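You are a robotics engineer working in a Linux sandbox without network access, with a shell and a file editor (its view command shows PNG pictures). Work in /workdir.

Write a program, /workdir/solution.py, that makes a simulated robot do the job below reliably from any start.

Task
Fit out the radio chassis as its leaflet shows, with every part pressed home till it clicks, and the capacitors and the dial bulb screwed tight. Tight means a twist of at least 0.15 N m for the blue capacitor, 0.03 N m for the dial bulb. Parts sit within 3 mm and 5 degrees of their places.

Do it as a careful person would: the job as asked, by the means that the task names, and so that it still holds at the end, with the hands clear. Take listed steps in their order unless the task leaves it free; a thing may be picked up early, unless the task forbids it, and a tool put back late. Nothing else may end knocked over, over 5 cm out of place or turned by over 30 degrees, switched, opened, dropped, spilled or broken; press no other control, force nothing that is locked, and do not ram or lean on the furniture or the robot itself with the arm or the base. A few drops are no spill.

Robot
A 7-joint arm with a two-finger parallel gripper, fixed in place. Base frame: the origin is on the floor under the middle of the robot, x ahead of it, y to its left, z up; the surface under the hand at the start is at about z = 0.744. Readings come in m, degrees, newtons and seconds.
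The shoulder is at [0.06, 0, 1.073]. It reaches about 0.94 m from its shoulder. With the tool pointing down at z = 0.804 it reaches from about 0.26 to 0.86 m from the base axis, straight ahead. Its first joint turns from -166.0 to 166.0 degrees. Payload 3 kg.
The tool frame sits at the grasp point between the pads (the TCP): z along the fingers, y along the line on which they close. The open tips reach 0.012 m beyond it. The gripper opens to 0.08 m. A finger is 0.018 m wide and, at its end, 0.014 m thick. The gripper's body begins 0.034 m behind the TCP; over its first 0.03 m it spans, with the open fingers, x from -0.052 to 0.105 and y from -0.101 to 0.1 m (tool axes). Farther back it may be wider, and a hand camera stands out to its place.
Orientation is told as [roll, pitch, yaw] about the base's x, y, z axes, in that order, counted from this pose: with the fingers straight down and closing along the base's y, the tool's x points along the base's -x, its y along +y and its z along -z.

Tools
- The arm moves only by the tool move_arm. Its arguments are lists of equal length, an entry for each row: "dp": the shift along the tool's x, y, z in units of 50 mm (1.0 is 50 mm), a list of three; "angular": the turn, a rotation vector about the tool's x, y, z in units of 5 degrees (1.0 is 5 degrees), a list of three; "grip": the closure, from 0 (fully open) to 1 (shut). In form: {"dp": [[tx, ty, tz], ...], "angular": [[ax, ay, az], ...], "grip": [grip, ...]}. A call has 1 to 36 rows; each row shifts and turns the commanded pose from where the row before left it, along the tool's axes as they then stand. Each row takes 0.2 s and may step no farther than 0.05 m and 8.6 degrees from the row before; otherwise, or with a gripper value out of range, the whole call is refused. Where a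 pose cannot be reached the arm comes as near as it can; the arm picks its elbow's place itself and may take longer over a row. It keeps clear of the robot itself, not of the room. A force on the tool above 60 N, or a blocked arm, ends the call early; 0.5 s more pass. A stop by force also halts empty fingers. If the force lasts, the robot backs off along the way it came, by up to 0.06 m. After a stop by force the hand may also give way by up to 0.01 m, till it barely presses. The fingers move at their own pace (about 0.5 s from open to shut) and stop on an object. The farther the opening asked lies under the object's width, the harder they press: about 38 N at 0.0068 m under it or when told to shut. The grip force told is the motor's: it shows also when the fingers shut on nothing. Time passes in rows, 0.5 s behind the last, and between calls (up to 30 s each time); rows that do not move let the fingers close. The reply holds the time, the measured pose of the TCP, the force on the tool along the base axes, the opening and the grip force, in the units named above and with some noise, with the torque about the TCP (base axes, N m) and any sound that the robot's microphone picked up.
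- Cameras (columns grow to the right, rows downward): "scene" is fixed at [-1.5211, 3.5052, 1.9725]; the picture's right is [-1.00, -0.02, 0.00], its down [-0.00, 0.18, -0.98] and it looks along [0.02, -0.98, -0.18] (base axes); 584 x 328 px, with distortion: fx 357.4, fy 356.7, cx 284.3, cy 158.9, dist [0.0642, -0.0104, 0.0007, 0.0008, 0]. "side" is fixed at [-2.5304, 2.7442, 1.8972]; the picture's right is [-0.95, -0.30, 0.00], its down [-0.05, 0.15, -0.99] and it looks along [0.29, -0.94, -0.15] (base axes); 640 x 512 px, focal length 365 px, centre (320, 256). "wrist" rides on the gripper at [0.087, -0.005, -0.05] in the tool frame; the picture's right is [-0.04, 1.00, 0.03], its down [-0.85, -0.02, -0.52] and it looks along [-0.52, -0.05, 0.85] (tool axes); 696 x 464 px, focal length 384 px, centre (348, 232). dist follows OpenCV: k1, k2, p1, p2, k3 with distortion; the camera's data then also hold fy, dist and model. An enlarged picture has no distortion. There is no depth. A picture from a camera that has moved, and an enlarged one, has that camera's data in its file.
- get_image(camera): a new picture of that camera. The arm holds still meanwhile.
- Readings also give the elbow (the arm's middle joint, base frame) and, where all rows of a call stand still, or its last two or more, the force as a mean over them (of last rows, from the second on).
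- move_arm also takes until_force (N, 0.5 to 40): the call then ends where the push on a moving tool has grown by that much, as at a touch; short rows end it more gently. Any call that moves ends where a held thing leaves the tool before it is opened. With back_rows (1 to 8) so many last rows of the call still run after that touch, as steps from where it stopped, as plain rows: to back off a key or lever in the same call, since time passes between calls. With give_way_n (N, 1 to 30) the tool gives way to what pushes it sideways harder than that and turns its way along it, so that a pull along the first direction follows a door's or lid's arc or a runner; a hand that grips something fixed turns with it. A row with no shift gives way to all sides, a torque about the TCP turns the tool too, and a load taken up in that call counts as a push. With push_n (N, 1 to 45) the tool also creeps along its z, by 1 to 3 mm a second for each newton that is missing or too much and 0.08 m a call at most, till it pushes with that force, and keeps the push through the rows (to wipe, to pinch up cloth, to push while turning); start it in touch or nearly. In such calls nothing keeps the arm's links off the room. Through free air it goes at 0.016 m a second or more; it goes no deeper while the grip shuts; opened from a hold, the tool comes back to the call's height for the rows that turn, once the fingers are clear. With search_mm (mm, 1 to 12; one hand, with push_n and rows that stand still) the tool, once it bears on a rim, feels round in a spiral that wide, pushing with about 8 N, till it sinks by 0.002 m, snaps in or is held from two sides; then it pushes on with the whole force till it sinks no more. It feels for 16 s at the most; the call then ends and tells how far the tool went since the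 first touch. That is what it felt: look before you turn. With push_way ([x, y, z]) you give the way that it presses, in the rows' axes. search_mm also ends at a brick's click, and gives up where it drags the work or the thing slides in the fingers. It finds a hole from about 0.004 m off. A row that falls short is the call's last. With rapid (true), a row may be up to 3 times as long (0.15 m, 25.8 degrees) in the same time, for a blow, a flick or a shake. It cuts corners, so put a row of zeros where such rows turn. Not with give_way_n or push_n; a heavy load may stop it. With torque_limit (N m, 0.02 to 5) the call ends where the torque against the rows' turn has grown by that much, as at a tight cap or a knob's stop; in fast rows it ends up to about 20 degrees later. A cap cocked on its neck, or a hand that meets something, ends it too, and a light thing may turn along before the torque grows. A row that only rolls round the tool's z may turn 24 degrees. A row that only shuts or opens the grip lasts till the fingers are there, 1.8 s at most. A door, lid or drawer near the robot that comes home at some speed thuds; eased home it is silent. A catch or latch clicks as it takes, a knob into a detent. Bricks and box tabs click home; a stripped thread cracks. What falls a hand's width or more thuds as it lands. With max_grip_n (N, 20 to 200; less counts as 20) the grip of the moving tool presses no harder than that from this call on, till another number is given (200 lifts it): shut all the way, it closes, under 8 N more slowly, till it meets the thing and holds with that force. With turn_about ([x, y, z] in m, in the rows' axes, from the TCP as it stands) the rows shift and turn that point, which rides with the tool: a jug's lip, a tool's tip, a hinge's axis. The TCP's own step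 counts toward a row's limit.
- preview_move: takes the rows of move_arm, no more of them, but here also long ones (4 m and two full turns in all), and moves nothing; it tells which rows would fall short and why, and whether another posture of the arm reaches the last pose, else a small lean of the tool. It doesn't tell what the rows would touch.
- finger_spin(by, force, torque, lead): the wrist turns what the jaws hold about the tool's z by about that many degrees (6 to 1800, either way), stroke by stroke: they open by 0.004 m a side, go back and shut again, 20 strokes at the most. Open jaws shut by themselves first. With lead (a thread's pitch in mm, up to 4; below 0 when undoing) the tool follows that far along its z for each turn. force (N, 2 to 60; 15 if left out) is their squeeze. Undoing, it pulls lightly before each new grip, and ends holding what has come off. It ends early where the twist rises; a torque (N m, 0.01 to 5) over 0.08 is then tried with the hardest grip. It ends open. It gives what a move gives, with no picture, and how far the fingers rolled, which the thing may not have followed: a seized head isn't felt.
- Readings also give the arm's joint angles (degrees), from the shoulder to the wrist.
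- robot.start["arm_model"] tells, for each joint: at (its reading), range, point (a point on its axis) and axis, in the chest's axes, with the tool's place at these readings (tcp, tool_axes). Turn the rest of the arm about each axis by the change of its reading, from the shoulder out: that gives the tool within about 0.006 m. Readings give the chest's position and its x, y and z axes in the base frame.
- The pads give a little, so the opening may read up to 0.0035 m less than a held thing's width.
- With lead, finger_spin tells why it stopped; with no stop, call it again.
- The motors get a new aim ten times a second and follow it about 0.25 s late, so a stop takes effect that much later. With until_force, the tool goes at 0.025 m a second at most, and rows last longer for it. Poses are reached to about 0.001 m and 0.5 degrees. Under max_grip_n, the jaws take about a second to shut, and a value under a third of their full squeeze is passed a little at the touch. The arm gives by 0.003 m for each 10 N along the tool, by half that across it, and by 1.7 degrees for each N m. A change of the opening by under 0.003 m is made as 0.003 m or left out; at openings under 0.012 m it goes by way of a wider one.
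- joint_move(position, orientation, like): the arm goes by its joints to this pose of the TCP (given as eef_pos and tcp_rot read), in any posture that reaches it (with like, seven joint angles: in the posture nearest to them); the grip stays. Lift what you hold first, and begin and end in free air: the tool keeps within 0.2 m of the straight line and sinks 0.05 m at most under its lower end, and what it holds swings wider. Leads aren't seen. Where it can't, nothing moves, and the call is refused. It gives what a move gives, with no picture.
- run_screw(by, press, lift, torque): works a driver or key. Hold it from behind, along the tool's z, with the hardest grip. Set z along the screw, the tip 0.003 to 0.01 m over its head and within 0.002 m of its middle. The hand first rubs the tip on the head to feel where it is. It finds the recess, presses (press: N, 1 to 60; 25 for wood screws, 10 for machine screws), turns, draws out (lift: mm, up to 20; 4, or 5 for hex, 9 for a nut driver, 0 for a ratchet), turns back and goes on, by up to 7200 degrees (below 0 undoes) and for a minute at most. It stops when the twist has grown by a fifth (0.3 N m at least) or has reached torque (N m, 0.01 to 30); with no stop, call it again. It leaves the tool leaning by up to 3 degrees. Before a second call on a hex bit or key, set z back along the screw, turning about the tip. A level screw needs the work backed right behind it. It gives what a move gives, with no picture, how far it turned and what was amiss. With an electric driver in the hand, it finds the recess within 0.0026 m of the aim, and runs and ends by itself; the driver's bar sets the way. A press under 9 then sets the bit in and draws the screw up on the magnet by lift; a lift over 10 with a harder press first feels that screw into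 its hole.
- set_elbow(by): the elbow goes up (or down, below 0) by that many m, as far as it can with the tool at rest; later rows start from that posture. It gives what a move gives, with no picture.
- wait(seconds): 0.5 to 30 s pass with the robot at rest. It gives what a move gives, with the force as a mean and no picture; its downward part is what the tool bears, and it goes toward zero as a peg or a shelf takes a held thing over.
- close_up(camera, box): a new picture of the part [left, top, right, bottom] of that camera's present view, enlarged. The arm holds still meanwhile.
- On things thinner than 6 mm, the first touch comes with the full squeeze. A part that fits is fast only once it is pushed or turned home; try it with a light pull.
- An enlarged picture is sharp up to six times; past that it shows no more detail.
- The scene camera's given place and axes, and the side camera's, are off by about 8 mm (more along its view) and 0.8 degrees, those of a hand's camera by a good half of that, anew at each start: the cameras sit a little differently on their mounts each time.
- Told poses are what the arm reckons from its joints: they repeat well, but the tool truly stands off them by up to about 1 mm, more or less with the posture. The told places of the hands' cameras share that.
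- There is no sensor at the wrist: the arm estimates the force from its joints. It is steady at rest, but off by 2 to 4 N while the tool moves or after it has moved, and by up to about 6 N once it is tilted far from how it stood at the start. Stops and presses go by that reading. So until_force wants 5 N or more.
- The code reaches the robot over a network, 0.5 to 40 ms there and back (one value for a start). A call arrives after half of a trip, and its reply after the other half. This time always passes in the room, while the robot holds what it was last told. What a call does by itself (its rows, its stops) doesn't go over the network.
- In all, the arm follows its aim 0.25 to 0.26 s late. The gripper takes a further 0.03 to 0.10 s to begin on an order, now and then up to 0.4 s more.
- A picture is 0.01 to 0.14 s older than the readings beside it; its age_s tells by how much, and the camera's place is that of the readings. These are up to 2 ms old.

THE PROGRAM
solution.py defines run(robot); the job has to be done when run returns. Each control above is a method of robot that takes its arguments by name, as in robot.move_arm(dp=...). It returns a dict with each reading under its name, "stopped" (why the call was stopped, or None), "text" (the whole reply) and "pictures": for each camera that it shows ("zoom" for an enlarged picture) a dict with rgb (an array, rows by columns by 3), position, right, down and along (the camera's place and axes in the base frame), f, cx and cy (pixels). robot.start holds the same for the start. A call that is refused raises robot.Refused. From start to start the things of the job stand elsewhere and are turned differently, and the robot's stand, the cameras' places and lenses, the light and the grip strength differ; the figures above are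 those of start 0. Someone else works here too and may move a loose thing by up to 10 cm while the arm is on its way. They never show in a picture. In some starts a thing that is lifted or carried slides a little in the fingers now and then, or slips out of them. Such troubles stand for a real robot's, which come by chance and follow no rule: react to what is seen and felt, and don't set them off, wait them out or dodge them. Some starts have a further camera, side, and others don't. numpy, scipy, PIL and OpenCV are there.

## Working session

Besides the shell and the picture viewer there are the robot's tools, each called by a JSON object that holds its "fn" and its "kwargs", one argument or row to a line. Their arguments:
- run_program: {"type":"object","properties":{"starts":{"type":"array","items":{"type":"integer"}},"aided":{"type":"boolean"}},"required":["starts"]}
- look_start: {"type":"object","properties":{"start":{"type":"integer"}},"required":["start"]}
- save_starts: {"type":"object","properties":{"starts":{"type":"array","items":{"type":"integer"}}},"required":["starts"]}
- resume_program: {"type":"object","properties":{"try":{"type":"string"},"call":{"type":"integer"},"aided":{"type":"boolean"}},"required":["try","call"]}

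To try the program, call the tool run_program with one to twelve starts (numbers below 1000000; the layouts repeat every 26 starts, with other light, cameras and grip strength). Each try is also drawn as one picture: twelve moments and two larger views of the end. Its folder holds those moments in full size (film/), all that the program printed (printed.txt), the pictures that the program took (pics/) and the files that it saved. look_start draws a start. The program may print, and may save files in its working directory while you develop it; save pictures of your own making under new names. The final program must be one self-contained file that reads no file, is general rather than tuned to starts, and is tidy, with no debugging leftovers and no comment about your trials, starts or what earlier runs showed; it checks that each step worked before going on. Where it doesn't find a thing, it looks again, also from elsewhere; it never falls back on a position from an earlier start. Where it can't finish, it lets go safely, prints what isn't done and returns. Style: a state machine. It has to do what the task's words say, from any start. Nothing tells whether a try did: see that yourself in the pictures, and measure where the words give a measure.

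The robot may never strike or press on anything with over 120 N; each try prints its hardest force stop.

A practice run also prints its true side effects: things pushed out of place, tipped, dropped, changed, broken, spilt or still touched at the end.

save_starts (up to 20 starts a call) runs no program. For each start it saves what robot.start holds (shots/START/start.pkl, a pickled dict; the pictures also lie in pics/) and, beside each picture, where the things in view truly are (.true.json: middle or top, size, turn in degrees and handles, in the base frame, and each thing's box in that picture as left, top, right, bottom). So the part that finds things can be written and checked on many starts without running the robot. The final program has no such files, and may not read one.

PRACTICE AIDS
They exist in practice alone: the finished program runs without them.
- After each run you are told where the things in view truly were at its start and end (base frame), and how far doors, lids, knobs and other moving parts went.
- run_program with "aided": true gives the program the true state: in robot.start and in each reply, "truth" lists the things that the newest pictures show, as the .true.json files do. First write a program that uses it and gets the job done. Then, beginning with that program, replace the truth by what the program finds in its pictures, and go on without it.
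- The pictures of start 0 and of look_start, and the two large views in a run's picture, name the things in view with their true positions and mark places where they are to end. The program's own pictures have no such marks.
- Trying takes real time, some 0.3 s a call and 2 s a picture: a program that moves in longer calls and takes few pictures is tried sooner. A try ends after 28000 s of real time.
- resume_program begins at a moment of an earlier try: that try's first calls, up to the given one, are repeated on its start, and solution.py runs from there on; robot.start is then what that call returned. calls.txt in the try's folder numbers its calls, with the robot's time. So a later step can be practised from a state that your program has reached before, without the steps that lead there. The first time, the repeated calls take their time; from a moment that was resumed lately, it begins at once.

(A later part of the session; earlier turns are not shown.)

```bash
cd /workdir && cat src/00_head.py src/80_job.py
```

```text
"""Fits out the radio chassis as its leaflet shows."""
import re
from collections import Counter
from copy import copy
from dataclasses import dataclass, replace
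from enum import Enum, auto
from functools import cache
from itertools import cycle, islice, permutations, product

import cv2
import numpy as np
from scipy import fft, ndimage
from scipy.spatial.transform import Rotation, Slerp


# ---------------------------------------------------------------- geometry

MM = 0.001
UP = np.array([0.0, 0.0, 1.0])
TOOL_DOWN = np.diag([-1.0, 1.0, -1.0])
SHOULDER = np.array([0.06, 0.0, 1.073])
ROUGH_TABLE_Z = 0.744


def unit(v):
    return v / np.maximum(np.linalg.norm(v, axis=-1, keepdims=True), 1e-12)


def turn(axis, degrees):
    """Rotation matrix (or a stack of them) about 'x', 'y' or 'z'."""
    vector = np.radians(degrees)[..., None] * np.eye(3)["xyz".index(axis)]
    return Rotation.from_rotvec(vector).as_matrix()


def spin(vector):
    return Rotation.from_rotvec(vector).as_matrix()


def heading(degrees):
    a = np.radians(degrees)
    return np.stack([np.cos(a), np.sin(a), 0 * a], -1)


def azimuth(v):
    return np.degrees(np.arctan2(v[..., 1], v[..., 0]))


def angle_between(a, b):
    return np.degrees(np.arccos(np.clip(np.sum(unit(a) * unit(b), -1), -1, 1)))


def flat_distance(a, b):
    return np.linalg.norm((a - b)[..., :2], axis=-1)


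def corner_distance(a, b):
    """Signed distance from a square corner, given the distances beyond its two sides."""
    return np.hypot(np.maximum(a, 0), np.maximum(b, 0)) + np.minimum(np.maximum(a, b), 0)


class Grid:
    """A raster on a plane: columns run along axes[:, 0], rows along axes[:, 1]."""

    def __init__(self, origin, axes, x_range, y_range, step):
        self.axes, self.step = axes, step
        self.corner = origin + axes[:, :2] @ [x_range[0], y_range[0]]
        self.shape = tuple(int(round((r[1] - r[0]) / step)) + 1 for r in (y_range, x_range))

    def point(self, row, col):
        return self.corner + self.step * (np.multiply.outer(col, self.axes[:, 0])
                                          + np.multiply.outer(row, self.axes[:, 1]))

    def points(self):
        return self.point(*np.indices(self.shape))

    def cell(self, points):
        local = (points - self.corner) @ self.axes[:, :2] / self.step
        return local[..., 1], local[..., 0]

    def window(self, middle, half):
        """The slices and the grid of the cells around a point."""
        first, last = (np.clip(np.round(np.array(self.cell(middle)) + side * half / self.step).astype(int),
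                               0, np.array(self.shape) - 1) for side in (-1, 1))
        y_range, x_range = np.transpose([first, last]) * self.step
        return tuple(map(slice, first, last + 1)), Grid(self.corner, self.axes, x_range, y_range, self.step)


def robust_fit(misses, start, tolerances):
    """Minimises the rows of misses(x), playing down outliers, with a unit pull of x toward zero."""
    x = np.array(start, float)
    for tolerance in tolerances:
        base = misses(x)
        weight = np.broadcast_to(1 / (1 + (base ** 2).sum(1, keepdims=True) / tolerance ** 2), base.shape)
        slope = np.stack([(misses(x + 1e-3 * e) - base).ravel() / 1e-3 for e in np.eye(len(x))], 1)
        weighted = slope.T * weight.ravel()
        x -= np.linalg.solve(weighted @ slope + np.eye(len(x)), weighted @ base.ravel() + x)
    return x
# ---------------------------------------------------------------- the job

THREAD_PITCH = 1.5
LEAST_TURN = 450  # degrees; a thread that binds sooner is crossed
FIRST_TOUCH = {"dial bulb": 4.1, "fuse": 4.5, "aerial rod": 4.5, "capacitor": 4.8, "glass valve": 6.5, "coil": 4,
               "screening can": 11, **dict.fromkeys(PRINTED_VALVES, 6.5)}  # mm short of the seat
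PUSHES = (10, 18, 26, 34, 41, MOST_PUSH, 51)
MATCHED = ("screening can",)  # these look alike, but each clicks in one of their seats only
STEADY = CLIPPED + ("coil", "screening can")  # these rest in their seats even before they click
AWKWARD = 16  # the cost of a grasp that may well fail
MOST_EFFORT = 150


class State(Enum):
    OVERLOOK = auto()
    SURVEY = auto()
    READ = auto()
    CHOOSE = auto()
    SEARCH = auto()
    INSPECT = auto()
    MAKE_ROOM = auto()
    PICK = auto()
    SET_DOWN = auto()
    INSERT = auto()
    PRESS = auto()
    TAMP = auto()
    SCREW = auto()
    CHECK = auto()
    REVIEW = auto()
    RECOVER = auto()
    FINISH = auto()
    DONE = auto()


EFFORTS = {State.OVERLOOK: 15, State.SURVEY: 25, State.READ: 10, State.MAKE_ROOM: 10, State.SEARCH: 3}


def cost_of(move):
    return move.cost if move else 99


def aim(pose, held, goal):
    """The pose nearest to the given one that has the held part at the goal."""
    axis = pose.axes @ held.axis
    axes = spin(np.cross(axis, goal.axis) * np.sign(axis @ goal.axis)) @ pose.axes
    return Pose(goal.centre - axes @ held.centre, axes)


class Job:
    """The state machine; each state is the method of its name, which returns the next state."""

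    def __init__(self, robot):
        self.arm = Arm(robot)
        self.bench = Bench(self.arm)
        self.swings = cycle((0, 35, -35))
        self.leaflet_read = self.reviewed = False
        self.part = self.grasp = None  # the part to be taken next, and how
        self.held = None  # the part in the hand, in the tool's axes
        self.fumbles = 0  # setbacks since it was taken
        self.seating = None  # how the hand is to bring it home
        self.silent_tries = 0  # pressings since the last click
        self.failed_grasps, self.used_spots = [], []

    def run(self):
        state = State.OVERLOOK
        while state is not State.DONE:
            seat = self.seat
            if seat:
                seat.effort += EFFORTS.get(state, 1)
                state = State.FINISH if seat.effort > MOST_EFFORT else state
            else:
                state = State.FINISH if self.reviewed else State.REVIEW
            try:
                state = getattr(self, state.name.lower())()
            except (Setback, ValueError, IndexError, cv2.error) as setback:  # errors arise if pictures show too little
                print(f"{state.name.lower()}: {setback}")
                state = State.DONE if state is State.FINISH else State.RECOVER
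        left = [seat.name for seat in self.bench.seats if not seat.done]
        print("Not fitted: " + ", ".join(left) if left else "All parts are fitted.")

    @property
    def seat(self):
        return next((seat for seat in self.bench.seats if not seat.done), None)

    # ---- looking

    def overlook(self):
        self.bench.overlook(next(self.swings))
        return State.SURVEY

    def survey(self):
        self.bench.survey()
        return State.CHOOSE

    def read(self):
        self.leaflet_read = self.bench.read_leaflet()
        if not self.leaflet_read:
            raise Setback("no leaflet shows the chassis")
        return State.CHOOSE

    def inspect(self):
        self.bench.inspect(self.part)
        return State.CHOOSE

    def search(self):
        self.bench.search(self.bench.leads.pop())
        return State.CHOOSE

    def choose(self):
        bench = self.bench
        if not bench.kinds:
            return State.SURVEY if bench.chassis else State.OVERLOOK
        if not self.leaflet_read:
            return State.READ
        if not bench.missing():
            bench.leads.clear()
        if bench.leads:
            return State.SEARCH
        parts = self.hemmed_in() or [part for part in bench.loose if part.kind.name == self.seat.name]
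        if not parts:
            return State.SURVEY
        self.part, self.grasp = self.easiest(parts)
        if not self.grasp:
            self.part, self.grasp = self.easiest([self.part] + self.in_the_way(parts))
        if self.part not in bench.just_seen:
            return State.INSPECT
        if cost_of(self.grasp) > AWKWARD and self.room_helps():
            return State.MAKE_ROOM
        if not self.grasp:
            bench.just_seen = []
            self.seat.effort += 20
            raise Setback(f"the hand does not get at the {self.part.kind.name}")
        return State.PICK

    def easiest(self, parts):
        """The part that is the easiest to take, and its grasp."""
        grasps = [(part, plan_grasp(self.arm, self.bench.scene, part, self.failed_grasps, self.seating_cost))
                  for part in parts]
        return min(grasps, key=lambda pair: cost_of(pair[1]) - 2 * (pair[0] in self.bench.just_seen))

    def seating_for(self, held, width, leeway):
        bench = self.bench
        seated = bench.seated(bench.free_seats(held.kind.name)[0])
        return plan_seating(self.arm, bench.scene, held, width, seated, bench.blindness, leeway)

    def seating_cost(self, held, width):
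        with_ease = self.seating_for(held, width, 0)
        if with_ease:
            return min(0.3 * with_ease.cost, 3)
        return 5.5 if self.seating_for(held, width, 0.7 * LEEWAY) else np.inf

    def in_the_way(self, parts):
        """The loose parts without which the hand would get at one of these."""
        return [other for part, other in product(parts, self.bench.loose)
                if other is not part and flat_distance(other.centre, part.centre) < 0.13
                and plan_grasp(self.arm, self.bench.scene.without(other), part)]

    def hemmed_in(self):
        """The loose parts that would be hard to get at once the next seat is filled."""
        seat, now, parts = self.seat, self.bench.scene, []
        seated = self.bench.seated(seat)
        for part in self.bench.loose:
            if not seat.cleared and flat_distance(part.centre, seated.centre) < 0.2:
                later = cost_of(plan_grasp(self.arm, Scene(now.table, now.solids + [seated]), part))
                if later > 12 and later > cost_of(plan_grasp(self.arm, now, part)) + 1:
                    parts.append(part)
        seat.cleared = not parts
        return parts

    def room_helps(self):
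        """Whether the part would be easier to take with the chassis drawn away from it."""
        arm, bench, shift = self.arm, self.bench, self.bench.shift_away(self.part)
        if np.linalg.norm(shift) < 0.01 or not plan_drawing(arm, bench.scene, bench.chassis, shift):
            return False
        then = plan_grasp(arm, bench.after_drawing(shift).scene, self.part, self.failed_grasps)
        return cost_of(then) < cost_of(self.grasp) - 3

    # ---- handling

    def make_room(self):
        """Draws the chassis a little away from the part."""
        arm, bench = self.arm, self.bench
        bench.refind_chassis()
        scene, shift = bench.scene, bench.shift_away(self.part)
        hold = plan_drawing(arm, scene, bench.chassis, shift)
        if not hold:
            raise Setback("there is no hold on the chassis")
        arm.opening = hold.opening
        arm.swing_over(hold.pose.shifted(0.04 * UP), scene)
        arm.come_down(hold.pose, scene)
        arm.set_opening(0)
        arm.feel(hold.pose.shifted(shift), 0.012, 30)
        shift = (arm.pose.position - hold.pose.position) * [1, 1, 0]
        bench.chassis, bench.drawn = bench.after_drawing(shift).chassis, bench.drawn + shift
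        self.let_go(hold.opening)
        bench.refind_chassis()
        return State.INSPECT

    def pick(self):
        arm, bench, part, grasp, scene = self.arm, self.bench, self.part, self.grasp, self.bench.scene
        bench.just_seen = []
        self.failed_grasps.append(grasp.pose)
        hover = grasp.pose.shifted(0.04 * way_out(grasp.pose.axes))
        arm.opening = grasp.opening
        arm.swing_over(hover, scene)
        arm.come_down(hover, scene)
        if bench.doubts(part) < 2 and not bench.shows_loose(bench.camera.shoot(), part):
            self.failed_grasps.pop()
            return self.doubt("it is not seen between the fingers")
        arm.come_down(grasp.pose, scene)
        arm.set_opening(0)
        least, most = sorted((grasp.width, 2 * part.kind.radius))
        if not 0.5 * least < arm.width < most + 3 * MM:
            arm.set_opening(grasp.opening)
            arm.feel(hover, 0.025, 15)
            return self.doubt("the fingers have not shut on it")
        held = arm.pose.to_tool(part)
        if arm.width < 2 * part.kind.radius + 2 * MM:
            held = replace(held, centre=held.centre * [1, 0, 1], axis=unit(held.axis * [1, 0, 1]))
        bench.loose.remove(part)
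        self.held, self.fumbles = held, 0
        arm.glide(hover, 0.05)
        self.failed_grasps.pop()
        return self.with_held()

    def doubt(self, reason):
        """Looks for the part again: nearby and on the whole table by turns."""
        print(f"{self.part.kind.name}: {reason}")
        self.bench.doubted.append(self.part)
        return State.INSPECT if self.bench.doubts(self.part) % 2 else State.SURVEY

    def with_held(self):
        name = self.held.kind.name
        ready = self.grasp.use == FIT and name == self.seat.name and self.fumbles < 2 * len(self.bench.free_seats(name))
        return State.INSERT if ready else State.SET_DOWN

    def look_at_held(self):
        """A view from here, with the held part masked, and how far that part has slid in the fingers."""
        view, pose = self.bench.camera.shoot(), self.arm.pose
        if self.arm.empty:
            raise Setback("the part has left the fingers")
        expected = pose.to_world(self.held)
        seen = fit_held(view, pose, expected, self.bench.scene.hidden)
        self.held = pose.to_tool(seen)
        view.mask(seen.skin())
        return view, apart(seen, expected)

    def let_go(self, opening):
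        self.arm.relax()
        self.held = None
        self.arm.set_opening(opening)
        self.arm.glide(self.arm.pose.shifted(0.045 * way_out(self.arm.pose.axes)), 0.07)

    def set_down(self):
        arm, bench, scene = self.arm, self.bench, self.bench.scene
        spots = free_spots(scene, (arm.pose.position + bench.seated(self.seat).centre) / 2, self.used_spots)
        for _ in range(3):
            can_stand = self.held.axis[2] < -0.5 and self.held.kind.name not in CLIPPED
            move = (can_stand and plan_setting_down(arm, scene, self.held, True, *spots)
                    or plan_setting_down(arm, scene, self.held, False, *spots))
            if not move:
                raise Setback("there is no place to set the part down")
            goal = move.pose.to_world(self.held)
            arm.swing_over(move.pose, scene, self.held)
            if goal.axis[2] < 0.7 or self.look_at_held()[1] < 4 * MM:
                break
        if goal.axis[2] > 0.7 or self.fumbles:
            self.used_spots.append(goal.centre)
        pose = aim(move.pose, self.held, goal)
        arm.come_down(pose.shifted(16 * MM * UP), scene, self.held)
        arm.feel(pose.shifted(-4 * MM * UP), 0.008)
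        self.part = replace(goal, score=1.0)
        bench.loose.append(self.part)
        self.let_go(move.opening)
        return State.INSPECT

    def insert(self):
        arm, bench, seat = self.arm, self.bench, self.seat
        for attempt in range(4):
            seated = bench.seated(seat)
            self.seating = self.seating_for(self.held, arm.width, 0.85 * LEEWAY)
            if not self.seating:
                return State.SET_DOWN
            arm.swing_over(self.seating.pose.shifted(0.04 * UP), bench.scene, self.held)
            view, slid = self.look_at_held()
            if not bench.track_chassis([view]) and attempt == 0:
                bench.refind_chassis(self.held)
            elif slid + apart(seated, bench.seated(seat)) < 5 * MM:
                break
        touch, arm.clicked = FIRST_TOUCH[seat.name] * MM, False
        pose = aim(self.seating.pose, self.held, bench.seated(seat))
        arm.glide(Pose(np.append(pose.position[:2], arm.pose.position[2]), pose.axes), 0.03)
        arm.come_down(pose.shifted(UP * (touch + 12 * MM)), bench.scene, self.held)
        bench.track_chassis([self.look_at_held()[0]])
        pose = self.seating.pose = aim(self.seating.pose, self.held, bench.seated(seat))
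        arm.glide(pose.shifted(UP * (touch + 8 * MM)), 0.02)
        arm.feel(pose.shifted(-2 * MM * UP), 0.007)
        for help_in in ({}, {"search_mm": 3}):
            if self.short_of_seat() > touch + 1.5 * MM and not arm.clicked:
                arm.push(10, **help_in)
        if self.short_of_seat() > touch + 3 * MM and not arm.clicked:
            raise Setback("the part has not entered its seat")
        return State.SCREW if seat.name in TIGHTENING else State.PRESS

    def short_of_seat(self):
        return self.arm.pose.position[2] - self.seating.pose.position[2]

    def most_push(self):
        """A part that rests too high or too low to be in its own seat gets light pushes; the hardest comes last."""
        matched = self.held and self.seat.name in MATCHED
        rounds = (self.silent_tries + 1) / (len(self.bench.free_seats(self.seat.name)) if matched else 1)
        if matched and self.short_of_seat() > 1.9 * MM:
            return PUSHES[1]
        if matched and self.short_of_seat() < 0 and rounds < 1:
            return PUSHES[2]
        return PUSHES[-1] if rounds > 2 else MOST_PUSH

    def push_till_click(self, travel):
        """Pushes harder and harder, unless the hand goes aside or sinks too far; tells whether it sank so far."""
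        arm, start, sunk = self.arm, self.arm.pose.position, False
        for force in PUSHES:
            if arm.clicked or sunk or force > self.most_push() or flat_distance(arm.pose.position, start) > 3.5 * MM:
                break
            arm.push(force)
            sunk = start[2] - arm.pose.position[2] > travel
        arm.relax()
        self.silent_tries = 0 if arm.clicked else self.silent_tries + 1
        return sunk

    def press(self):
        sunk = self.push_till_click(self.short_of_seat() + 4 * MM)
        if not (self.arm.clicked or self.seat.name in (STEADY if sunk else CLIPPED)):
            raise Setback("the part does not click")
        self.let_go(self.seating.opening)
        return State.CHECK if self.arm.clicked else State.TAMP

    def tamp(self):
        """Presses with the shut fingertips on a part that slid in the grip or sprang loose, or else takes it back."""
        arm, seating = self.arm, self.seating
        arm.set_opening(0)
        if arm.feel(seating.pose, 0.008):
            self.push_till_click(10 * MM)
        arm.glide(seating.pose.shifted(0.045 * UP), 0.05)
        arm.set_opening(seating.opening)
        if arm.clicked:
            return State.CHECK
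        arm.feel(seating.pose, 0.015)
        arm.set_opening(0)
        self.held = seating.pose.to_tool(self.bench.seated(self.seat))
        raise Setback("the part does not click")

    def screw(self):
        """Turns the part till it is tight and a further try moves it no more; failing that, turns it out again."""
        arm, turned = self.arm, 0
        squeeze, twist = TIGHTENING[self.seat.name]
        arm.relax()
        for by, firmness in ((1400, 1), (600, 1), (200, 1), (200, 2), (200, 2)):
            arm.call("finger_spin", by=by, lead=THREAD_PITCH, force=firmness * squeeze, torque=twist)
            turned += arm.rolled
            if "twist" in arm.stopped and arm.rolled < 30:
                if turned < LEAST_TURN:
                    break
                self.let_go(self.seating.opening)
                return State.CHECK
        arm.call("finger_spin", by=-2 * LEAST_TURN, lead=-THREAD_PITCH, force=40)
        arm.set_opening(0)
        raise Setback("the part does not screw home")

    def check(self):
        view = self.bench.camera.shoot()
        if self.seat.name not in TIGHTENING and not self.arm.clicked:
            return State.TAMP
        if not self.bench.confirm(self.seat, [view]):
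            raise Setback("the part is not seen in its seat")
        self.used_spots = []
        return State.CHOOSE

    def review(self):
        """Looks whether all parts still sit in their seats, but for those that the cans hide."""
        bench, self.reviewed = self.bench, True
        middle = bench.chassis.world(UP * PLATE_TOP)
        views = bench.views_around(middle, 0.32, 0.08, azimuth(middle) + np.array([60, 300, 180]))
        for seat in bench.seats:
            if seat.name != "glass valve" and views:
                bench.confirm(seat, views)
        return State.CHOOSE

    def recover(self):
        """Backs off, and goes on with the part if the hand still has it; one that withstands a pull is home."""
        arm, bench = self.arm, self.bench
        self.fumbles += 1
        arm.relax()
        if self.held:
            arm.rest(2)
            if arm.empty:
                self.held = None
                bench.leads.append(arm.pose.position)
        if self.held and self.fumbles > 7:
            self.put_down_here()
        elif bench.table and bench.scene.height(arm.pose.position) < 0.16:
            if arm.feel(arm.pose.shifted(0.03 * way_out(arm.pose.axes)), 0.02, 15) and self.held:
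                bench.leads.append(arm.pose.position)
                self.let_go(arm.width + 2 * SLACKS[1])
                arm.clicked = True
                return State.CHECK
        arm.unwind()
        if not self.held:
            return State.CHOOSE
        bench.put_off(self.seat)
        return self.with_held()

    def put_down_here(self):
        arm = self.arm
        arm.feel(arm.pose.shifted(-UP * self.bench.scene.height(arm.pose.position)), 0.02)
        self.bench.leads.append(arm.pose.position)
        self.let_go(arm.width + 0.01)

    def finish(self):
        arm = self.arm
        if self.held:
            try:
                self.set_down()
            except Setback:
                self.put_down_here()
        arm.glide(arm.pose.shifted(UP * max(ROUGH_TABLE_Z + 0.3 - arm.pose.position[2], 0.01)), 0.1)
        return State.DONE


def run(robot):
    Job(robot).run()
```

```bash
cd /workdir && cat src/50_arm.py
```

```text
# ---------------------------------------------------------------- the arm

FULL_OPENING = 0.08
TIP, HALF_FINGER = 0.0129, 0.009
FINGER_BOXES = [((-9, 9), (0, 14), (-5, 12.9)), ((-10.5, 10.5), (0, 26), (-34, -5))]
BODY_BOXES = [((-22, 22), (-101, 101), (-60, -34)), ((-32, 32), (-102, 102), (-100, -60)),
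              ((-52, -22), (-20, 20), (-82, -46)),  # the plug behind
              ((32, 98), (-20, 20), (-85, -51)), ((98, 110), (-20, 20), (-85, -68)),  # the camera
              ((-45, 70), (-70, 45), (-140, -104))]  # the flange
EASY_JOINTS = np.radians([(-120, 120), (-50, 92), (-1, 1), (42, 165), (-125, 125), (5, 165), (-200, 110)])
LEEWAY = np.array([7, 7, 7, 16, 7, 25, 7])  # degrees by which the joints may pass those ranges if need be
GIVE = 0.4 * MM  # for each newton of a push
MOST_PUSH = 45


@dataclass
class Pose:
    """Place and axes (as columns) of the tool, or a stack of them."""
    position: np.ndarray
    axes: np.ndarray

    def __getitem__(self, index):
        return Pose(self.position[index], self.axes[index])

    def __len__(self):
        return len(self.position)

    def shifted(self, by):
        position = self.position + by
        return Pose(position, np.broadcast_to(self.axes, position.shape + (3,)))

    def world(self, points):
        return points @ np.swapaxes(self.axes, -1, -2) + self.position[..., None, :]

    def to_world(self, part):
        return replace(part, centre=self.position + self.axes @ part.centre, axis=self.axes @ part.axis)

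    def to_tool(self, part):
        return replace(part, centre=(part.centre - self.position) @ self.axes, axis=part.axis @ self.axes)


def join(poses):
    return Pose(np.concatenate([p.position.reshape(-1, 3) for p in poses]),
                np.concatenate([p.axes.reshape(-1, 3, 3) for p in poses]))


def box_skins(boxes, step):
    """Points (m) on the sides and the far end of boxes given in mm."""
    skins = []
    for box in boxes:
        points = np.array(list(product(*(np.linspace(*r, int(np.ceil(np.ptp(r) / step)) + 1) for r in box))))
        x, y, z = points.T
        skins.append(points[np.isin(x, box[0]) | np.isin(y, box[1]) | (z == box[2][1])])
    return np.concatenate(skins) * MM


FINGER, BODY, ROUGH_BODY = box_skins(FINGER_BOXES, 7.5), box_skins(BODY_BOXES, 14), box_skins(BODY_BOXES, 34)


def fingers(opening):
    """Points on both fingers in the tool's axes, for one opening or for each of many."""
    one = FINGER + np.multiply.outer(opening, [[0, 0.5, 0]])
    return np.concatenate([one, one * [1, -1, 1]], -2)


class ArmModel:
    """The arm's kinematics, for many postures at once. Postures are planned with the elbow up."""
    BALL_RADII = np.array([0.06, 0.055, 0.055, 0.055, 0.052, 0.05, 0.05, 0.05])

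    def __init__(self, start):
        model, chest = start["arm_model"], np.array(start["chest position"])
        self.zero = np.radians(model["at"])
        self.pivots, self.axes = np.array(model["point"]) + chest, unit(np.array(model["axis"]))
        self.tool = Pose(np.array(model["tcp"]) + chest, np.array(model["tool_axes"]).T)
        self.crosses = np.cross(np.eye(3), self.axes[:, None])

    def forward(self, joints):
        """The tool's poses, and a point and a direction for each joint's axis."""
        rotation, shift, pivots, axes = np.tile(np.eye(3), (len(joints), 1, 1)), 0, [], []
        angles = (joints - self.zero).T[..., None, None]
        for angle, pivot, axis, cross in zip(angles, self.pivots, self.axes, self.crosses):
            pivots.append(rotation @ pivot + shift)
            axes.append(rotation @ axis)
            rotation = rotation @ (np.eye(3) + np.sin(angle) * cross + (1 - np.cos(angle)) * (cross @ cross))
            shift = pivots[-1] - rotation @ pivot
        tool = Pose(rotation @ self.tool.position + shift, rotation @ self.tool.axes)
        return tool, np.stack(pivots, 1), np.stack(axes, 1)

    def solve(self, poses, joints, rounds=14):
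        """Postures near the given ones for the poses, and whether they reach them."""
        free = np.arange(7) != 2
        for _ in range(rounds):
            tool, pivots, axes = self.forward(joints)
            miss = np.hstack([poses.position - tool.position, 0.15 * np.cross(tool.axes, poses.axes, axis=1).sum(2)])
            slopes = np.concatenate([np.cross(axes, tool.position[:, None] - pivots), 0.3 * axes], 2) * free[:, None]
            damped = np.swapaxes(slopes, 1, 2) @ slopes + 1e-4 * np.eye(6)
            step = (slopes @ np.linalg.solve(damped, miss[..., None]))[..., 0]
            joints = joints + step / np.maximum(1, np.abs(step).max(1, keepdims=True) / 0.5)
            joints[:, 3] = np.clip(joints[:, 3], 0.58, 3.2)
        return joints, np.linalg.norm(miss, axis=1) < MM

    def first_guess(self, poses):
        """A posture that has the poses' orientations and is bent toward them."""
        joints = np.tile([0.0, 0.5, 0.0, 1.7, 0.0, 0.0, 0.0], (len(poses), 1))
        joints[:, 0] = np.radians(azimuth(poses.position - 0.2 * poses.axes[..., 2] - SHOULDER))
        tool, _, axes = self.forward(joints)
        wrist = np.stack([np.cross(axes[:, 5], axes[:, 4]), axes[:, 5], axes[:, 4]], 2)
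        m = np.swapaxes(wrist, 1, 2) @ poses.axes @ np.swapaxes(tool.axes, 1, 2) @ wrist
        joints[:, 4] = np.arctan2(m[:, 1, 2], np.maximum(m[:, 0, 2], 0.3))
        joints[:, 5] = np.maximum(np.arccos(np.clip(m[:, 2, 2], -1, 1)), 0.5)
        joints[:, 6] = np.arctan2(m[:, 1, 0] - m[:, 0, 1], m[:, 0, 0] + m[:, 1, 1]) - joints[:, 4]
        return joints

    def postures(self, poses, leeway=0.0):
        """A posture for each pose and how strained it is; the strain is infinite where none is found."""
        joints, reached = self.solve(poses, self.first_guess(poses))
        middle, half = EASY_JOINTS.mean(1), np.ptp(EASY_JOINTS, axis=1) / 2
        off = (joints - middle + np.pi) % (2 * np.pi) - np.pi
        beyond = np.degrees(np.abs(off) - half)
        beyond[:, 6] += 4 * np.maximum(beyond[:, 3], 0)  # a tightly folded arm swings aside, which rolls the last joint
        beyond = np.maximum(beyond, 0)
        return middle + off, np.where(reached & (beyond <= leeway).all(1), ((off / half) ** 6 + beyond).sum(1), np.inf)

    def clearance(self, joints, scene):
        """How far the forearm and the wrist stay from the scene."""
        _, pivots, axes = self.forward(joints)
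        elbow, wrist, last, side = pivots[:, 3], pivots[:, 5], pivots[:, 6], axes[:, 5]
        knuckle = last + axes[:, 6] * ((wrist - last) * axes[:, 6]).sum(1, keepdims=True)
        balls = [(elbow + wrist) / 2, wrist - 0.1 * axes[:, 4] + 0.06 * side, wrist, wrist + 0.04 * side,
                 wrist + 0.082 * side, knuckle - 0.04 * axes[:, 6], knuckle, knuckle + 0.06 * axes[:, 6]]
        return (scene.clearance(np.stack(balls, 1), 0.12) - self.BALL_RADII).min(1)


def to_column(points):
    """How far points stay from the robot's own column."""
    return flat_distance(points, SHOULDER) - 0.14


class Setback(Exception):
    """A step has not worked; the program looks again and starts it anew."""


class Arm:
    """Moves the tool and keeps the newest readings."""

    def __init__(self, robot):
        self.robot, self.model = robot, ArmModel(robot.start)
        self.opening, self.clicked = FULL_OPENING, False
        self.note(robot.start)

    def note(self, reply):
        axes = Rotation.from_euler("xyz", reply["tcp_rot"], degrees=True).as_matrix() @ TOOL_DOWN
        self.pose = Pose(np.array(reply["eef_pos"], float), axes)
        self.joints = np.radians(reply["joint angles"])
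        self.width, self.force = reply["grip_width"], np.array(reply["ft_force"], float)
        self.stopped, self.rolled = reply.get("stopped") or "", reply.get("fingers rolled", 0)
        self.listen(reply)

    def listen(self, reply):
        """A part snaps as it comes home, and pops if it springs loose again."""
        for sound in re.findall("snap|click|pop", " ".join(re.findall("heard.*", reply.get("text", "")))):
            self.clicked = sound != "pop"

    @property
    def empty(self):
        return self.width < 4 * MM

    def call(self, control, **arguments):
        try:
            self.note(getattr(self.robot, control)(**arguments))
        except self.robot.Refused as refusal:
            raise Setback(f"{control} was refused: {refusal}") from refusal

    def rows(self, shifts, turns, **options):
        closure = float(np.clip(1 - self.opening / FULL_OPENING, 0, 1))
        self.call("move_arm", dp=(shifts / 0.05).tolist(), angular=(np.degrees(turns) / 5).tolist(),
                  grip=[closure] * len(shifts), **options)

    def rest(self, rows=1, **options):
        self.rows(np.zeros((rows, 3)), np.zeros((rows, 3)), **options)

    def set_opening(self, opening):
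        self.opening = min(opening, FULL_OPENING)
        self.rest(2)

    def follow(self, way, speed, **options):
        """Goes through the poses at about that speed (m/s), gently at both ends, unless something stops it."""
        way = join([self.pose, way])
        turns = Rotation.from_matrix(way.axes)
        legs = np.maximum(np.linalg.norm(np.diff(way.position, axis=0), axis=1) / (0.2 * speed),
                          (turns[:-1].inv() * turns[1:]).magnitude() / np.radians(min(8, 60 * speed)))
        run = np.append(0, np.cumsum(legs + 1e-6))
        ramp = 1 + int(speed / 0.08)
        count = int(np.ceil(run[-1])) + ramp - 1
        pace = np.minimum(np.minimum(np.arange(count), np.arange(count)[::-1]) + 1, ramp)
        at = np.append(0, np.cumsum(pace)) / pace.sum() * run[-1]
        places, turns = np.stack([np.interp(at, run, c) for c in way.position.T], 1), Slerp(run, turns)(at)
        shifts, twists = turns[:-1].inv().apply(np.diff(places, axis=0)), (turns[:-1].inv() * turns[1:]).as_rotvec()
        for first in range(0, count, 36):
            if first and (self.stopped or self.miss(Pose(places[first], turns[first].as_matrix())) > 8 * MM):
                break
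            self.rows(shifts[first:first + 36], twists[first:first + 36], **options)

    def miss(self, pose):
        """How far the tool is from the pose, counting a degree as a millimetre."""
        angle = Rotation.from_matrix(self.pose.axes.T @ pose.axes).magnitude()
        return max(np.linalg.norm(self.pose.position - pose.position), np.degrees(angle) * MM)

    def raise_elbow(self):
        joints, strain = self.model.postures(join([self.pose]), LEEWAY)
        planned, present = self.model.forward(np.vstack([joints, self.joints]))[1][:, 3, 2]
        if np.isfinite(strain[0]) and planned > present + 0.015:
            self.call("set_elbow", by=float(planned - present))

    def unwind(self):
        """If the shoulder has turned far aside, draws the tool up and in, where the elbow can be raised again."""
        bearing = azimuth(self.pose.position - SHOULDER)
        if abs(np.degrees(self.joints[0]) - bearing) > 70:
            for place in (np.append(self.pose.position[:2], SHOULDER[2]), SHOULDER + 0.38 * heading(bearing)):
                self.follow(Pose(place, self.pose.axes), 0.1)
            self.raise_elbow()

    def plan_way(self, goal, joints, scene, load):
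        """A way that rises, swings over by the joints and ends above the goal, keeping the load's points clear."""
        share = np.linspace(0, 1, 31)[:, None]
        postures = self.joints + share * (joints - self.joints)
        swing = self.model.forward(postures)[0]
        swing = swing.shifted((1 - share) * (self.pose.position - swing.position[0])
                              + share * (goal.position - swing.position[-1]))
        lowest = scene.height(swing.world(load)).min(1)
        between = np.interp(share[:, 0], (0, 1), lowest[[0, -1]])
        home = scene.table.frame.world([0, 450, 0])
        inward = unit((home - swing.position) * [1, 1, 0]) * np.minimum(1, 5 * np.minimum(share, 1 - share))
        best, best_lack = None, np.inf
        for level, pull in sorted(product((0.06, 0.09, 0.12, 0.15, 0.18, 0.24, 0.32), (0, 0.04, 0.1, 0.18)), key=sum):
            way = swing.shifted(np.outer(np.maximum(between, level) - lowest, UP) + pull * inward)
            points = way.world(load)
            bent, reached = self.model.solve(way, postures, 6)
            around = np.minimum(scene.to_walls(points), to_column(points)).min(1)
            gaps = [scene.to_solids(points, 0.03).min(1) - 0.02, around - min(0.025, *around[[0, -1]]) + MM,
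                    self.model.clearance(bent, scene) - 0.015, np.where(reached, 0, -0.008)]
            lack = -np.min(gaps)
            if lack < best_lack - MM:
                best, best_lack = way, lack
            if lack <= 0:
                break
        if best_lack > 0.012:
            raise Setback("no clear way leads there")
        return best

    def glide(self, way, speed):
        """A move through free air, which nothing should stop."""
        self.follow(way, speed)
        if self.stopped:
            raise Setback(self.stopped)

    def feel(self, way, speed, force=7):
        """A move that ends at a touch; tells whether it did."""
        self.follow(way, speed, until_force=force)
        if self.stopped and "force" not in self.stopped:
            raise Setback(self.stopped)
        return bool(self.stopped)

    def push_way(self):
        """Downward and a little aside, because the loaded arm yields outward and along the tool."""
        return unit(-UP + (0.25 * self.pose.axes[:, 2] - 0.14 * heading(azimuth(self.pose.position))) * [1, 1, 0])

    def push(self, force, **options):
        way = self.push_way() @ self.pose.axes
        self.rest(4, push_n=min(force, MOST_PUSH), push_way=way.tolist(), **options)
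        if force > MOST_PUSH and not (self.clicked or self.stopped):
            self.rows(np.outer([0.5, 0.5, 0, 0], way) * (force - MOST_PUSH) * GIVE, np.zeros((4, 3)))

    def relax(self):
        """Takes off what is left of a push."""
        if self.force[2] > 5:
            self.feel(self.pose.shifted(-GIVE * self.force[2] * self.push_way()), 0.02)

    def load(self, held):
        """Points on the hand and on what it holds, in the tool's axes."""
        hand = np.vstack([ROUGH_BODY, fingers(max(self.opening, self.width))])
        return np.vstack([hand, held.skin()[::7]]) if held else hand

    def come_down(self, goal, scene, held=None):
        """Goes straight to the goal, and feels its way wherever anything is near."""
        way = goal.shifted(np.linspace(1, 0, 25)[:, None] * (self.pose.position - goal.position))
        free = np.logical_and.accumulate(scene.clearance(way.world(self.load(held)), 0.02).min(1) > 0.015).sum()
        if free > 3:
            self.glide(way[free - 1], 0.1)
        if free < len(way) and self.feel(goal, 0.02) and self.miss(goal) > 1.2 * MM:
            raise Setback("the hand met something")
        self.confirm(goal)

    def confirm(self, pose):
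        if self.miss(pose) > 8 * MM:
            raise Setback("the arm fell short")

    def swing_over(self, goal, scene, held=None):
        """Brings the tool, with the part that it may hold, to a clear place straight above the goal."""
        joints, strain = self.model.postures(join([goal]), LEEWAY)
        if np.isinf(strain[0]):
            raise Setback("the place is out of reach")
        way, speed = self.plan_way(goal, joints[0], scene, self.load(held)), 0.13 if held else 0.2
        if self.miss(way[0]) > 5 * MM:
            self.glide(way[0], speed)
        if self.miss(way[-1]) > 2 * MM or self.miss(way[15]) > 2 * MM:
            self.glide(way, speed)
        self.raise_elbow()
        self.confirm(way[-1])


class Camera:
    """The camera on the hand."""

    def __init__(self, arm):
        self.arm, self.mount_error = arm, np.zeros(6)
        view = self.view(arm.robot.start["pictures"]["wrist"])
        self.mount = Pose((view.eye - arm.pose.position) @ arm.pose.axes,
                          Rotation.from_matrix(arm.pose.axes.T @ view.axes).as_matrix())

    def view(self, picture):
        return View(picture, self.arm.pose, self.arm.width, self.mount_error)

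    def shoot(self):
        self.arm.call("wait", seconds=0.5)
        reply = self.arm.robot.get_image(camera="wrist")
        self.arm.listen(reply)
        return self.view(reply["pictures"]["wrist"])

    def aimed(self, eyes, target, rolls, pitches):
        """Poses that show the target that many degrees above the middle, the picture's foot toward the roll."""
        along = unit(target - eyes)
        right = unit(np.cross(heading(rolls), along))
        axes = np.stack([right, np.cross(along, right), along], -1) @ turn("x", -pitches) @ self.mount.axes.T
        return Pose(eyes - axes @ self.mount.position, axes)

    def look(self, scene, target, offset, rolls=range(0, 360, 15), held=None):
        """A view of the target from as near that offset as the arm gets with ease; a list of one or none."""
        options = product((0, 0.02, 0.05, 0.09, 0.15, 0.24), (0, 0.05, 0.11), rolls, (3, 15))
        pull, lift, roll, pitch = np.array(list(options)).T
        inward = unit((scene.table.frame.world([0, 450, 0]) - target - offset) * [1, 1, 0])
        poses = self.aimed(target + offset + np.outer(pull, inward) + np.outer(lift, UP), target, roll, pitch)
        joints, strain = self.arm.model.postures(poses)
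        points = poses.world(self.arm.load(held))
        gap = np.minimum.reduce([scene.clearance(points), to_column(points), scene.height(points) - 0.07]).min(1)
        gap = np.minimum(gap, self.arm.model.clearance(joints, scene))
        cost = strain + 30 * (pull + lift) + 0.6 * np.linalg.norm(joints - self.arm.joints, axis=1) + 0.01 * pitch
        cost[gap < 0.03] = np.inf
        if np.isinf(cost.min()):
            return []
        pose = poses[np.argmin(cost)]
        self.arm.swing_over(pose, scene, held)
        if self.arm.miss(pose) > 0.01:
            self.arm.glide(pose, 0.15)
        return [self.shoot()]
```

```bash
cd /workdir && grep -n -E "SETBACK|MISSING" runs/042_start142/log.txt | cut -c1-200 | head -40; wc -l runs/042_start142/log.txt
```

```text
194:   !! SETBACK stopped in row 4: the held thing left the tool; the commanded pose is now the measured one [ 0.734 -0.253  0.79 ] [-11.  57. -15.  73.  19.  60.  16.]
236:   !! SETBACK stopped in row 5: the held thing left the tool; the commanded pose is now the measured one [ 0.68  -0.21   0.799] [-12.  64. -10.  57.   7.  93. -19.]
448:   !! SETBACK stopped in row 12: the held thing left the tool; the commanded pose is now the measured one [0.536 0.093 0.841] [-16.  36.  22. 107.   6.  80. -59.]
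452:   MISSING {'coil': 1}
454:   MISSING {'coil': 1}
459:   MISSING {'coil': 1}
462:   MISSING {'coil': 1}
464:   MISSING {'coil': 1}
469:   !! SETBACK the hand does not get at the coil [0.781 0.391 0.879] [ 29.  53.   2.  73. -40.  34. -90.]
473:   !! SETBACK the hand does not get at the coil [0.775 0.39  0.879] [ 29.  52.   1.  76. -39.  32. -90.]
475 runs/042_start142/log.txt
```

```bash
cd /workdir && sed -n '186,245p;432,475p' runs/042_start142/log.txt | cut -c1-210
```

```text
   sight check gold valve s0.66 tilt 0 (true 0) err [-0.2 -0.5  0.5] off [ 0.2  0.1 -0.3]
[924s #466 p99 cpu40] INSPECT grey valve
   saw grey valve s0.71 tilt 88 (true 86) err [ 0.7 -0.3  0.4]
   grasp grey valve use2 c10.4 skew-0 lean10 roll-0 at [26. -0.  6.] w22.4 open36 xyz [ 0.716 -0.233  0.748]
[933s #472 p101 cpu41] PICK grey valve
   sight pick grey valve s0.70 tilt 87 (true 86) err [ 0.4 -0.6  0.5] off [-0.3 -0.2  0.1]
      #479 move_arm {} [ 733.6 -252.5  751.3] F [-0.2, -0.2, -0.6] T [0.01, 0.12, 0.08] w 0.0237 | mean force: [-0.29, -0.33, -0.42]
      #480 move_arm {} [ 734.1 -253.2  790. ] F [-0.2, 0.5, -0.4] T [-0.18, 0.0, 0.04] w 0.0 | stopped in row 4: the held thing left the tool; the commanded pose is now the measured one
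   !! SETBACK stopped in row 4: the held thing left the tool; the commanded pose is now the measured one [ 0.734 -0.253  0.79 ] [-11.  57. -15.  73.  19.  60.  16.]
[944s #480 p102 cpu41] RECOVER grey valve
[947s #482 p102 cpu41] SEARCH grey valve
[962s #494 p106 cpu43] INSPECT grey valve
   saw grey valve s0.71 tilt 87 (true 86) err [ 0.6 -0.7 -0.5]
   grasp grey valve use2 c12.5 skew-0 lean20 roll-0 at [21. -0. 22.] w22.4 open36 xyz [ 0.723 -0.231  0.749]
[970s #500 p108 cpu43] PICK grey valve
   sight pick grey valve s0.72 tilt 87 (true 86) err [ 0.8 -1.  -0.4] off [ 0.1 -0.3  0.1]
      #507 move_arm {} [ 741.6 -249.   762.4] F [-1.4, -1.7, 3.2] T [0.08, -0.32, 0.08] w 0.0 | mean force: [-1.66, -1.65, 2.94]
[984s #509 p109 cpu43] INSPECT grey valve
   saw grey valve s0.73 tilt 88 (true 86) err [-0.2 -0.2 -0.3]
   grasp grey valve use2 c15.6 skew-0 lean20 roll7 at [21.  0. 22.] w22.4 open36 xyz [ 0.706 -0.215  0.749]
[993s #515 p111 cpu45] PICK grey valve
   sight pick grey valve s0.71 tilt 88 (true 86) err [-0.2 -0.2 -0.2] off [ 0.  -0.1  0. ]
      #521 move_arm {} [ 724.1 -233.9  764.6] F [0.0, 0.8, 4.1] T [-0.28, -0.01, 0.12] w 0.0 | mean force: [-0.04, 0.87, 3.2]
[1006s #523 p112 cpu45] SURVEY grey valve
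   found [('screening can', 0.74), ('screening can', 0.71), ('screening can', 0.69), ('coil', 0.67), ('red valve', 0.62), ('coil', 0.62), ('glass valve', 0.5), ('glass valve', 0.48), ('glass valve', 0.44), ('gr
[1126s #635 p149 cpu59] INSPECT grey valve
   saw grey valve s0.71 tilt 87 (true 86) err [ 0.4 -0.3 -0.2]
[1147s #641 p151 cpu62] MAKE_ROOM grey valve
   chassis True moved [-0.1  0.2  0.5] -0.0 err [-0.  -0.2]
      #651 move_arm {} [ 526.7 -436.3  837.7] F [-1.1, -2.5, -0.1] T [0.23, -0.17, 0.25] w 0.0349 | mean force: [-1.04, -2.35, 0.14]
      #652 move_arm {'until_force': 30} [ 494.  -438.9  837.4] F [9.8, -5.2, 1.2] T [0.0, 0.05, -1.38] w 0.0358 | 
   chassis True moved [11.8  0.5 -0.2] -5.63 err [ 0.4 -0.9]
[1174s #660 p155 cpu63] INSPECT grey valve
   saw grey valve s0.72 tilt 87 (true 86) err [ 0.6 -0.4 -0.2]
   grasp grey valve use2 c14.3 skew0 lean20 roll14 at [21. -0. 22.] w22.4 open36 xyz [ 0.695 -0.204  0.749]
[1182s #666 p157 cpu64] PICK grey valve
      #670 move_arm {} [ 714.2 -222.   762.5] F [0.3, -1.0, 0.8] T [0.05, -0.08, 0.09] w 0.0 | mean force: [0.39, -0.88, 0.99]
[1194s #672 p157 cpu64] INSPECT grey valve
   saw grey valve s0.72 tilt 88 (true 86) err [ 0.1 -0.1 -0.4]
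   grasp grey valve use2 c15.0 skew-0 lean20 roll14 at [21. -0. 22.] w22.4 open36 xyz [ 0.678 -0.194  0.749]
[1204s #679 p159 cpu65] PICK grey valve
      #683 move_arm {} [ 701.1 -207.9  764.4] F [-0.4, 0.0, 4.5] T [-0.17, -0.04, -0.04] w 0.0 | mean force: [-0.29, 0.08, 3.76]
[1216s #685 p159 cpu65] SURVEY grey valve
   found [('screening can', 0.74), ('screening can', 0.71), ('screening can', 0.71), ('coil', 0.68), ('coil', 0.67), ('red valve', 0.64), ('glass valve', 0.51), ('glass valve', 0.47), ('glass valve', 0.46), ('g
[1323s #785 p192 cpu77] INSPECT grey valve
   saw grey valve s0.62 tilt 87 (true 86) err [-0.3  0.2  0.3]
   grasp grey valve use1 c10.5 skew-0 lean35 roll7 at [14. -0. 27.] w22.4 open29 xyz [ 0.655 -0.203  0.748]
[1341s #791 p194 cpu78] PICK grey valve
      #795 move_arm {} [ 681.2 -207.   762.7] F [0.0, 1.3, 0.8] T [-0.29, -0.17, 0.21] w 0.0218 | mean force: [-0.03, 1.26, 0.84]
      #796 move_arm {} [ 679.8 -210.5  798.7] F [0.5, -0.5, 0.5] T [-0.13, -0.06, -0.05] w 0.0 | stopped in row 5: the held thing left the tool; the commanded pose is now the measured one
   !! SETBACK stopped in row 5: the held thing left the tool; the commanded pose is now the measured one [ 0.68  -0.21   0.799] [-12.  64. -10.  57.   7.  93. -19.]
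[1350s #796 p194 cpu78] RECOVER grey valve
[1353s #798 p194 cpu78] SEARCH grey valve
[1366s #810 p198 cpu79] INSPECT grey valve
   saw grey valve s0.65 tilt 87 (true 86) err [ 0.2 -0.4 -0.4]
   grasp grey valve use1 c13.0 skew0 lean35 roll7 at [14.  0. 27.] w22.4 open36 xyz [ 0.658 -0.198  0.749]
[1374s #816 p200 cpu80] PICK grey valve
      #821 move_arm {} [ 684.6 -202.7  763.5] F [-0.4, -0.5, 0.9] T [-0.05, -0.16, 0.22] w 0.0215 | mean force: [-0.47, -0.48, 0.95]
[1384s #822 p200 cpu80] SET_DOWN grey valve
   held grey valve s0.53 tilt 0 (true 1) err [-0.6 -0.  -0.4] | prior  [-0.3 -0.5 -1.8] slid 1.3
[1910s #1187 p265 cpu98] INSPECT coil
   saw coil s0.69 tilt 90 (true 90) err [ 0.4 -0.7  0. ]
   grasp coil use2 c10.2 skew-90 lean-0 roll-0 at [ 0. -0.  2.] w62.3 open76 xyz [ 0.836 -0.164  0.748]
[1918s #1193 p267 cpu99] PICK coil
   sight pick coil s0.81 tilt 90 (true 90) err [ 0.5 -0.9  0.1] off [ 0.1 -0.2  0.1]
      #1200 move_arm {} [ 836.2 -163.1  749.3] F [0.4, -0.4, 1.9] T [-0.07, 0.07, 0.16] w 0.0623 | mean force: [0.47, -0.34, 1.96]
[1933s #1201 p268 cpu99] SET_DOWN coil
      #1205 move_arm {'until_force': 7} [527.1  94.  749.4] F [-0.2, -1.6, -0.2] T [-0.07, -0.05, 0.08] w 0.0623 | stopped in row 13: UF
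[1946s #1207 p268 cpu99] INSPECT coil
   saw coil s0.62 tilt 90 (true 90) err [ 0.7 -0.   0.2]
   grasp coil use1 c2.8 skew0 lean45 roll-0 at [10. -0. 14.] w31.1 open45 xyz [0.528 0.096 0.748]
[1955s #1214 p270 cpu99] PICK coil
   sight pick coil s0.70 tilt 90 (true 90) err [ 0.5  0.3 -0. ] off [-0.2  0.3 -0.2]
      #1221 move_arm {} [544.8  91.2 750.5] F [-0.2, -1.0, 0.9] T [-0.07, -0.19, 0.0] w 0.0305 | mean force: [-0.33, -1.0, 1.07]
[1967s #1222 p271 cpu99] SET_DOWN coil
      #1224 move_arm {} [535.8  93.4 840.6] F [0.2, -3.1, 1.1] T [0.14, -0.25, -0.05] w 0.0 | stopped in row 12: the held thing left the tool; the commanded pose is now the measured one
   !! SETBACK stopped in row 12: the held thing left the tool; the commanded pose is now the measured one [0.536 0.093 0.841] [-16.  36.  22. 107.   6.  80. -59.]
[1970s #1224 p271 cpu99] RECOVER coil
      #1226 move_arm {'until_force': 15} [554.2  81.9 862. ] F [0.1, -1.6, 0.6] T [-0.02, -0.01, -0.05] w 0.0 | heard: thud
[1973s #1226 p271 cpu99] SEARCH coil
   MISSING {'coil': 1}
[1986s #1238 p275 cpu100] SURVEY coil
   MISSING {'coil': 1}
   found [('screening can', 0.73), ('screening can', 0.7), ('screening can', 0.7)] scale 0.9736738682862768
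[2103s #1346 p311 cpu109] SURVEY coil
   found [('screening can', 0.73), ('screening can', 0.7), ('screening can', 0.69), ('coil', 0.25)] scale 0.9736738682862768
[2219s #1451 p346 cpu117] INSPECT coil
   MISSING {'coil': 1}
[2233s #1457 p348 cpu117] SEARCH coil
[2244s #1469 p352 cpu119] INSPECT coil
   MISSING {'coil': 1}
[2252s #1475 p354 cpu119] SEARCH coil
   MISSING {'coil': 1}
[2263s #1487 p358 cpu120] SURVEY coil
   found [('screening can', 0.75), ('screening can', 0.71), ('screening can', 0.69), ('coil', 0.22)] scale 0.9736738682862768
[2381s #1598 p395 cpu130] INSPECT coil
   saw coil s0.22 tilt 90 (true 0) err [400.  584.4 -62.6]
   !! SETBACK the hand does not get at the coil [0.781 0.391 0.879] [ 29.  53.   2.  73. -40.  34. -90.]
[2401s #1604 p397 cpu134] RECOVER coil
[2406s #1605 p397 cpu137] INSPECT coil
   saw coil s0.22 tilt 91 (true 0) err [399.7 584.7 -62.7]
   !! SETBACK the hand does not get at the coil [0.775 0.39  0.879] [ 29.  52.   1.  76. -39.  32. -90.]
[2415s #1611 p399 cpu140] FINISH coil
[2421s #1612 p399 cpu140] END 329 ['coil', 'screening can', 'screening can', 'screening can']
```

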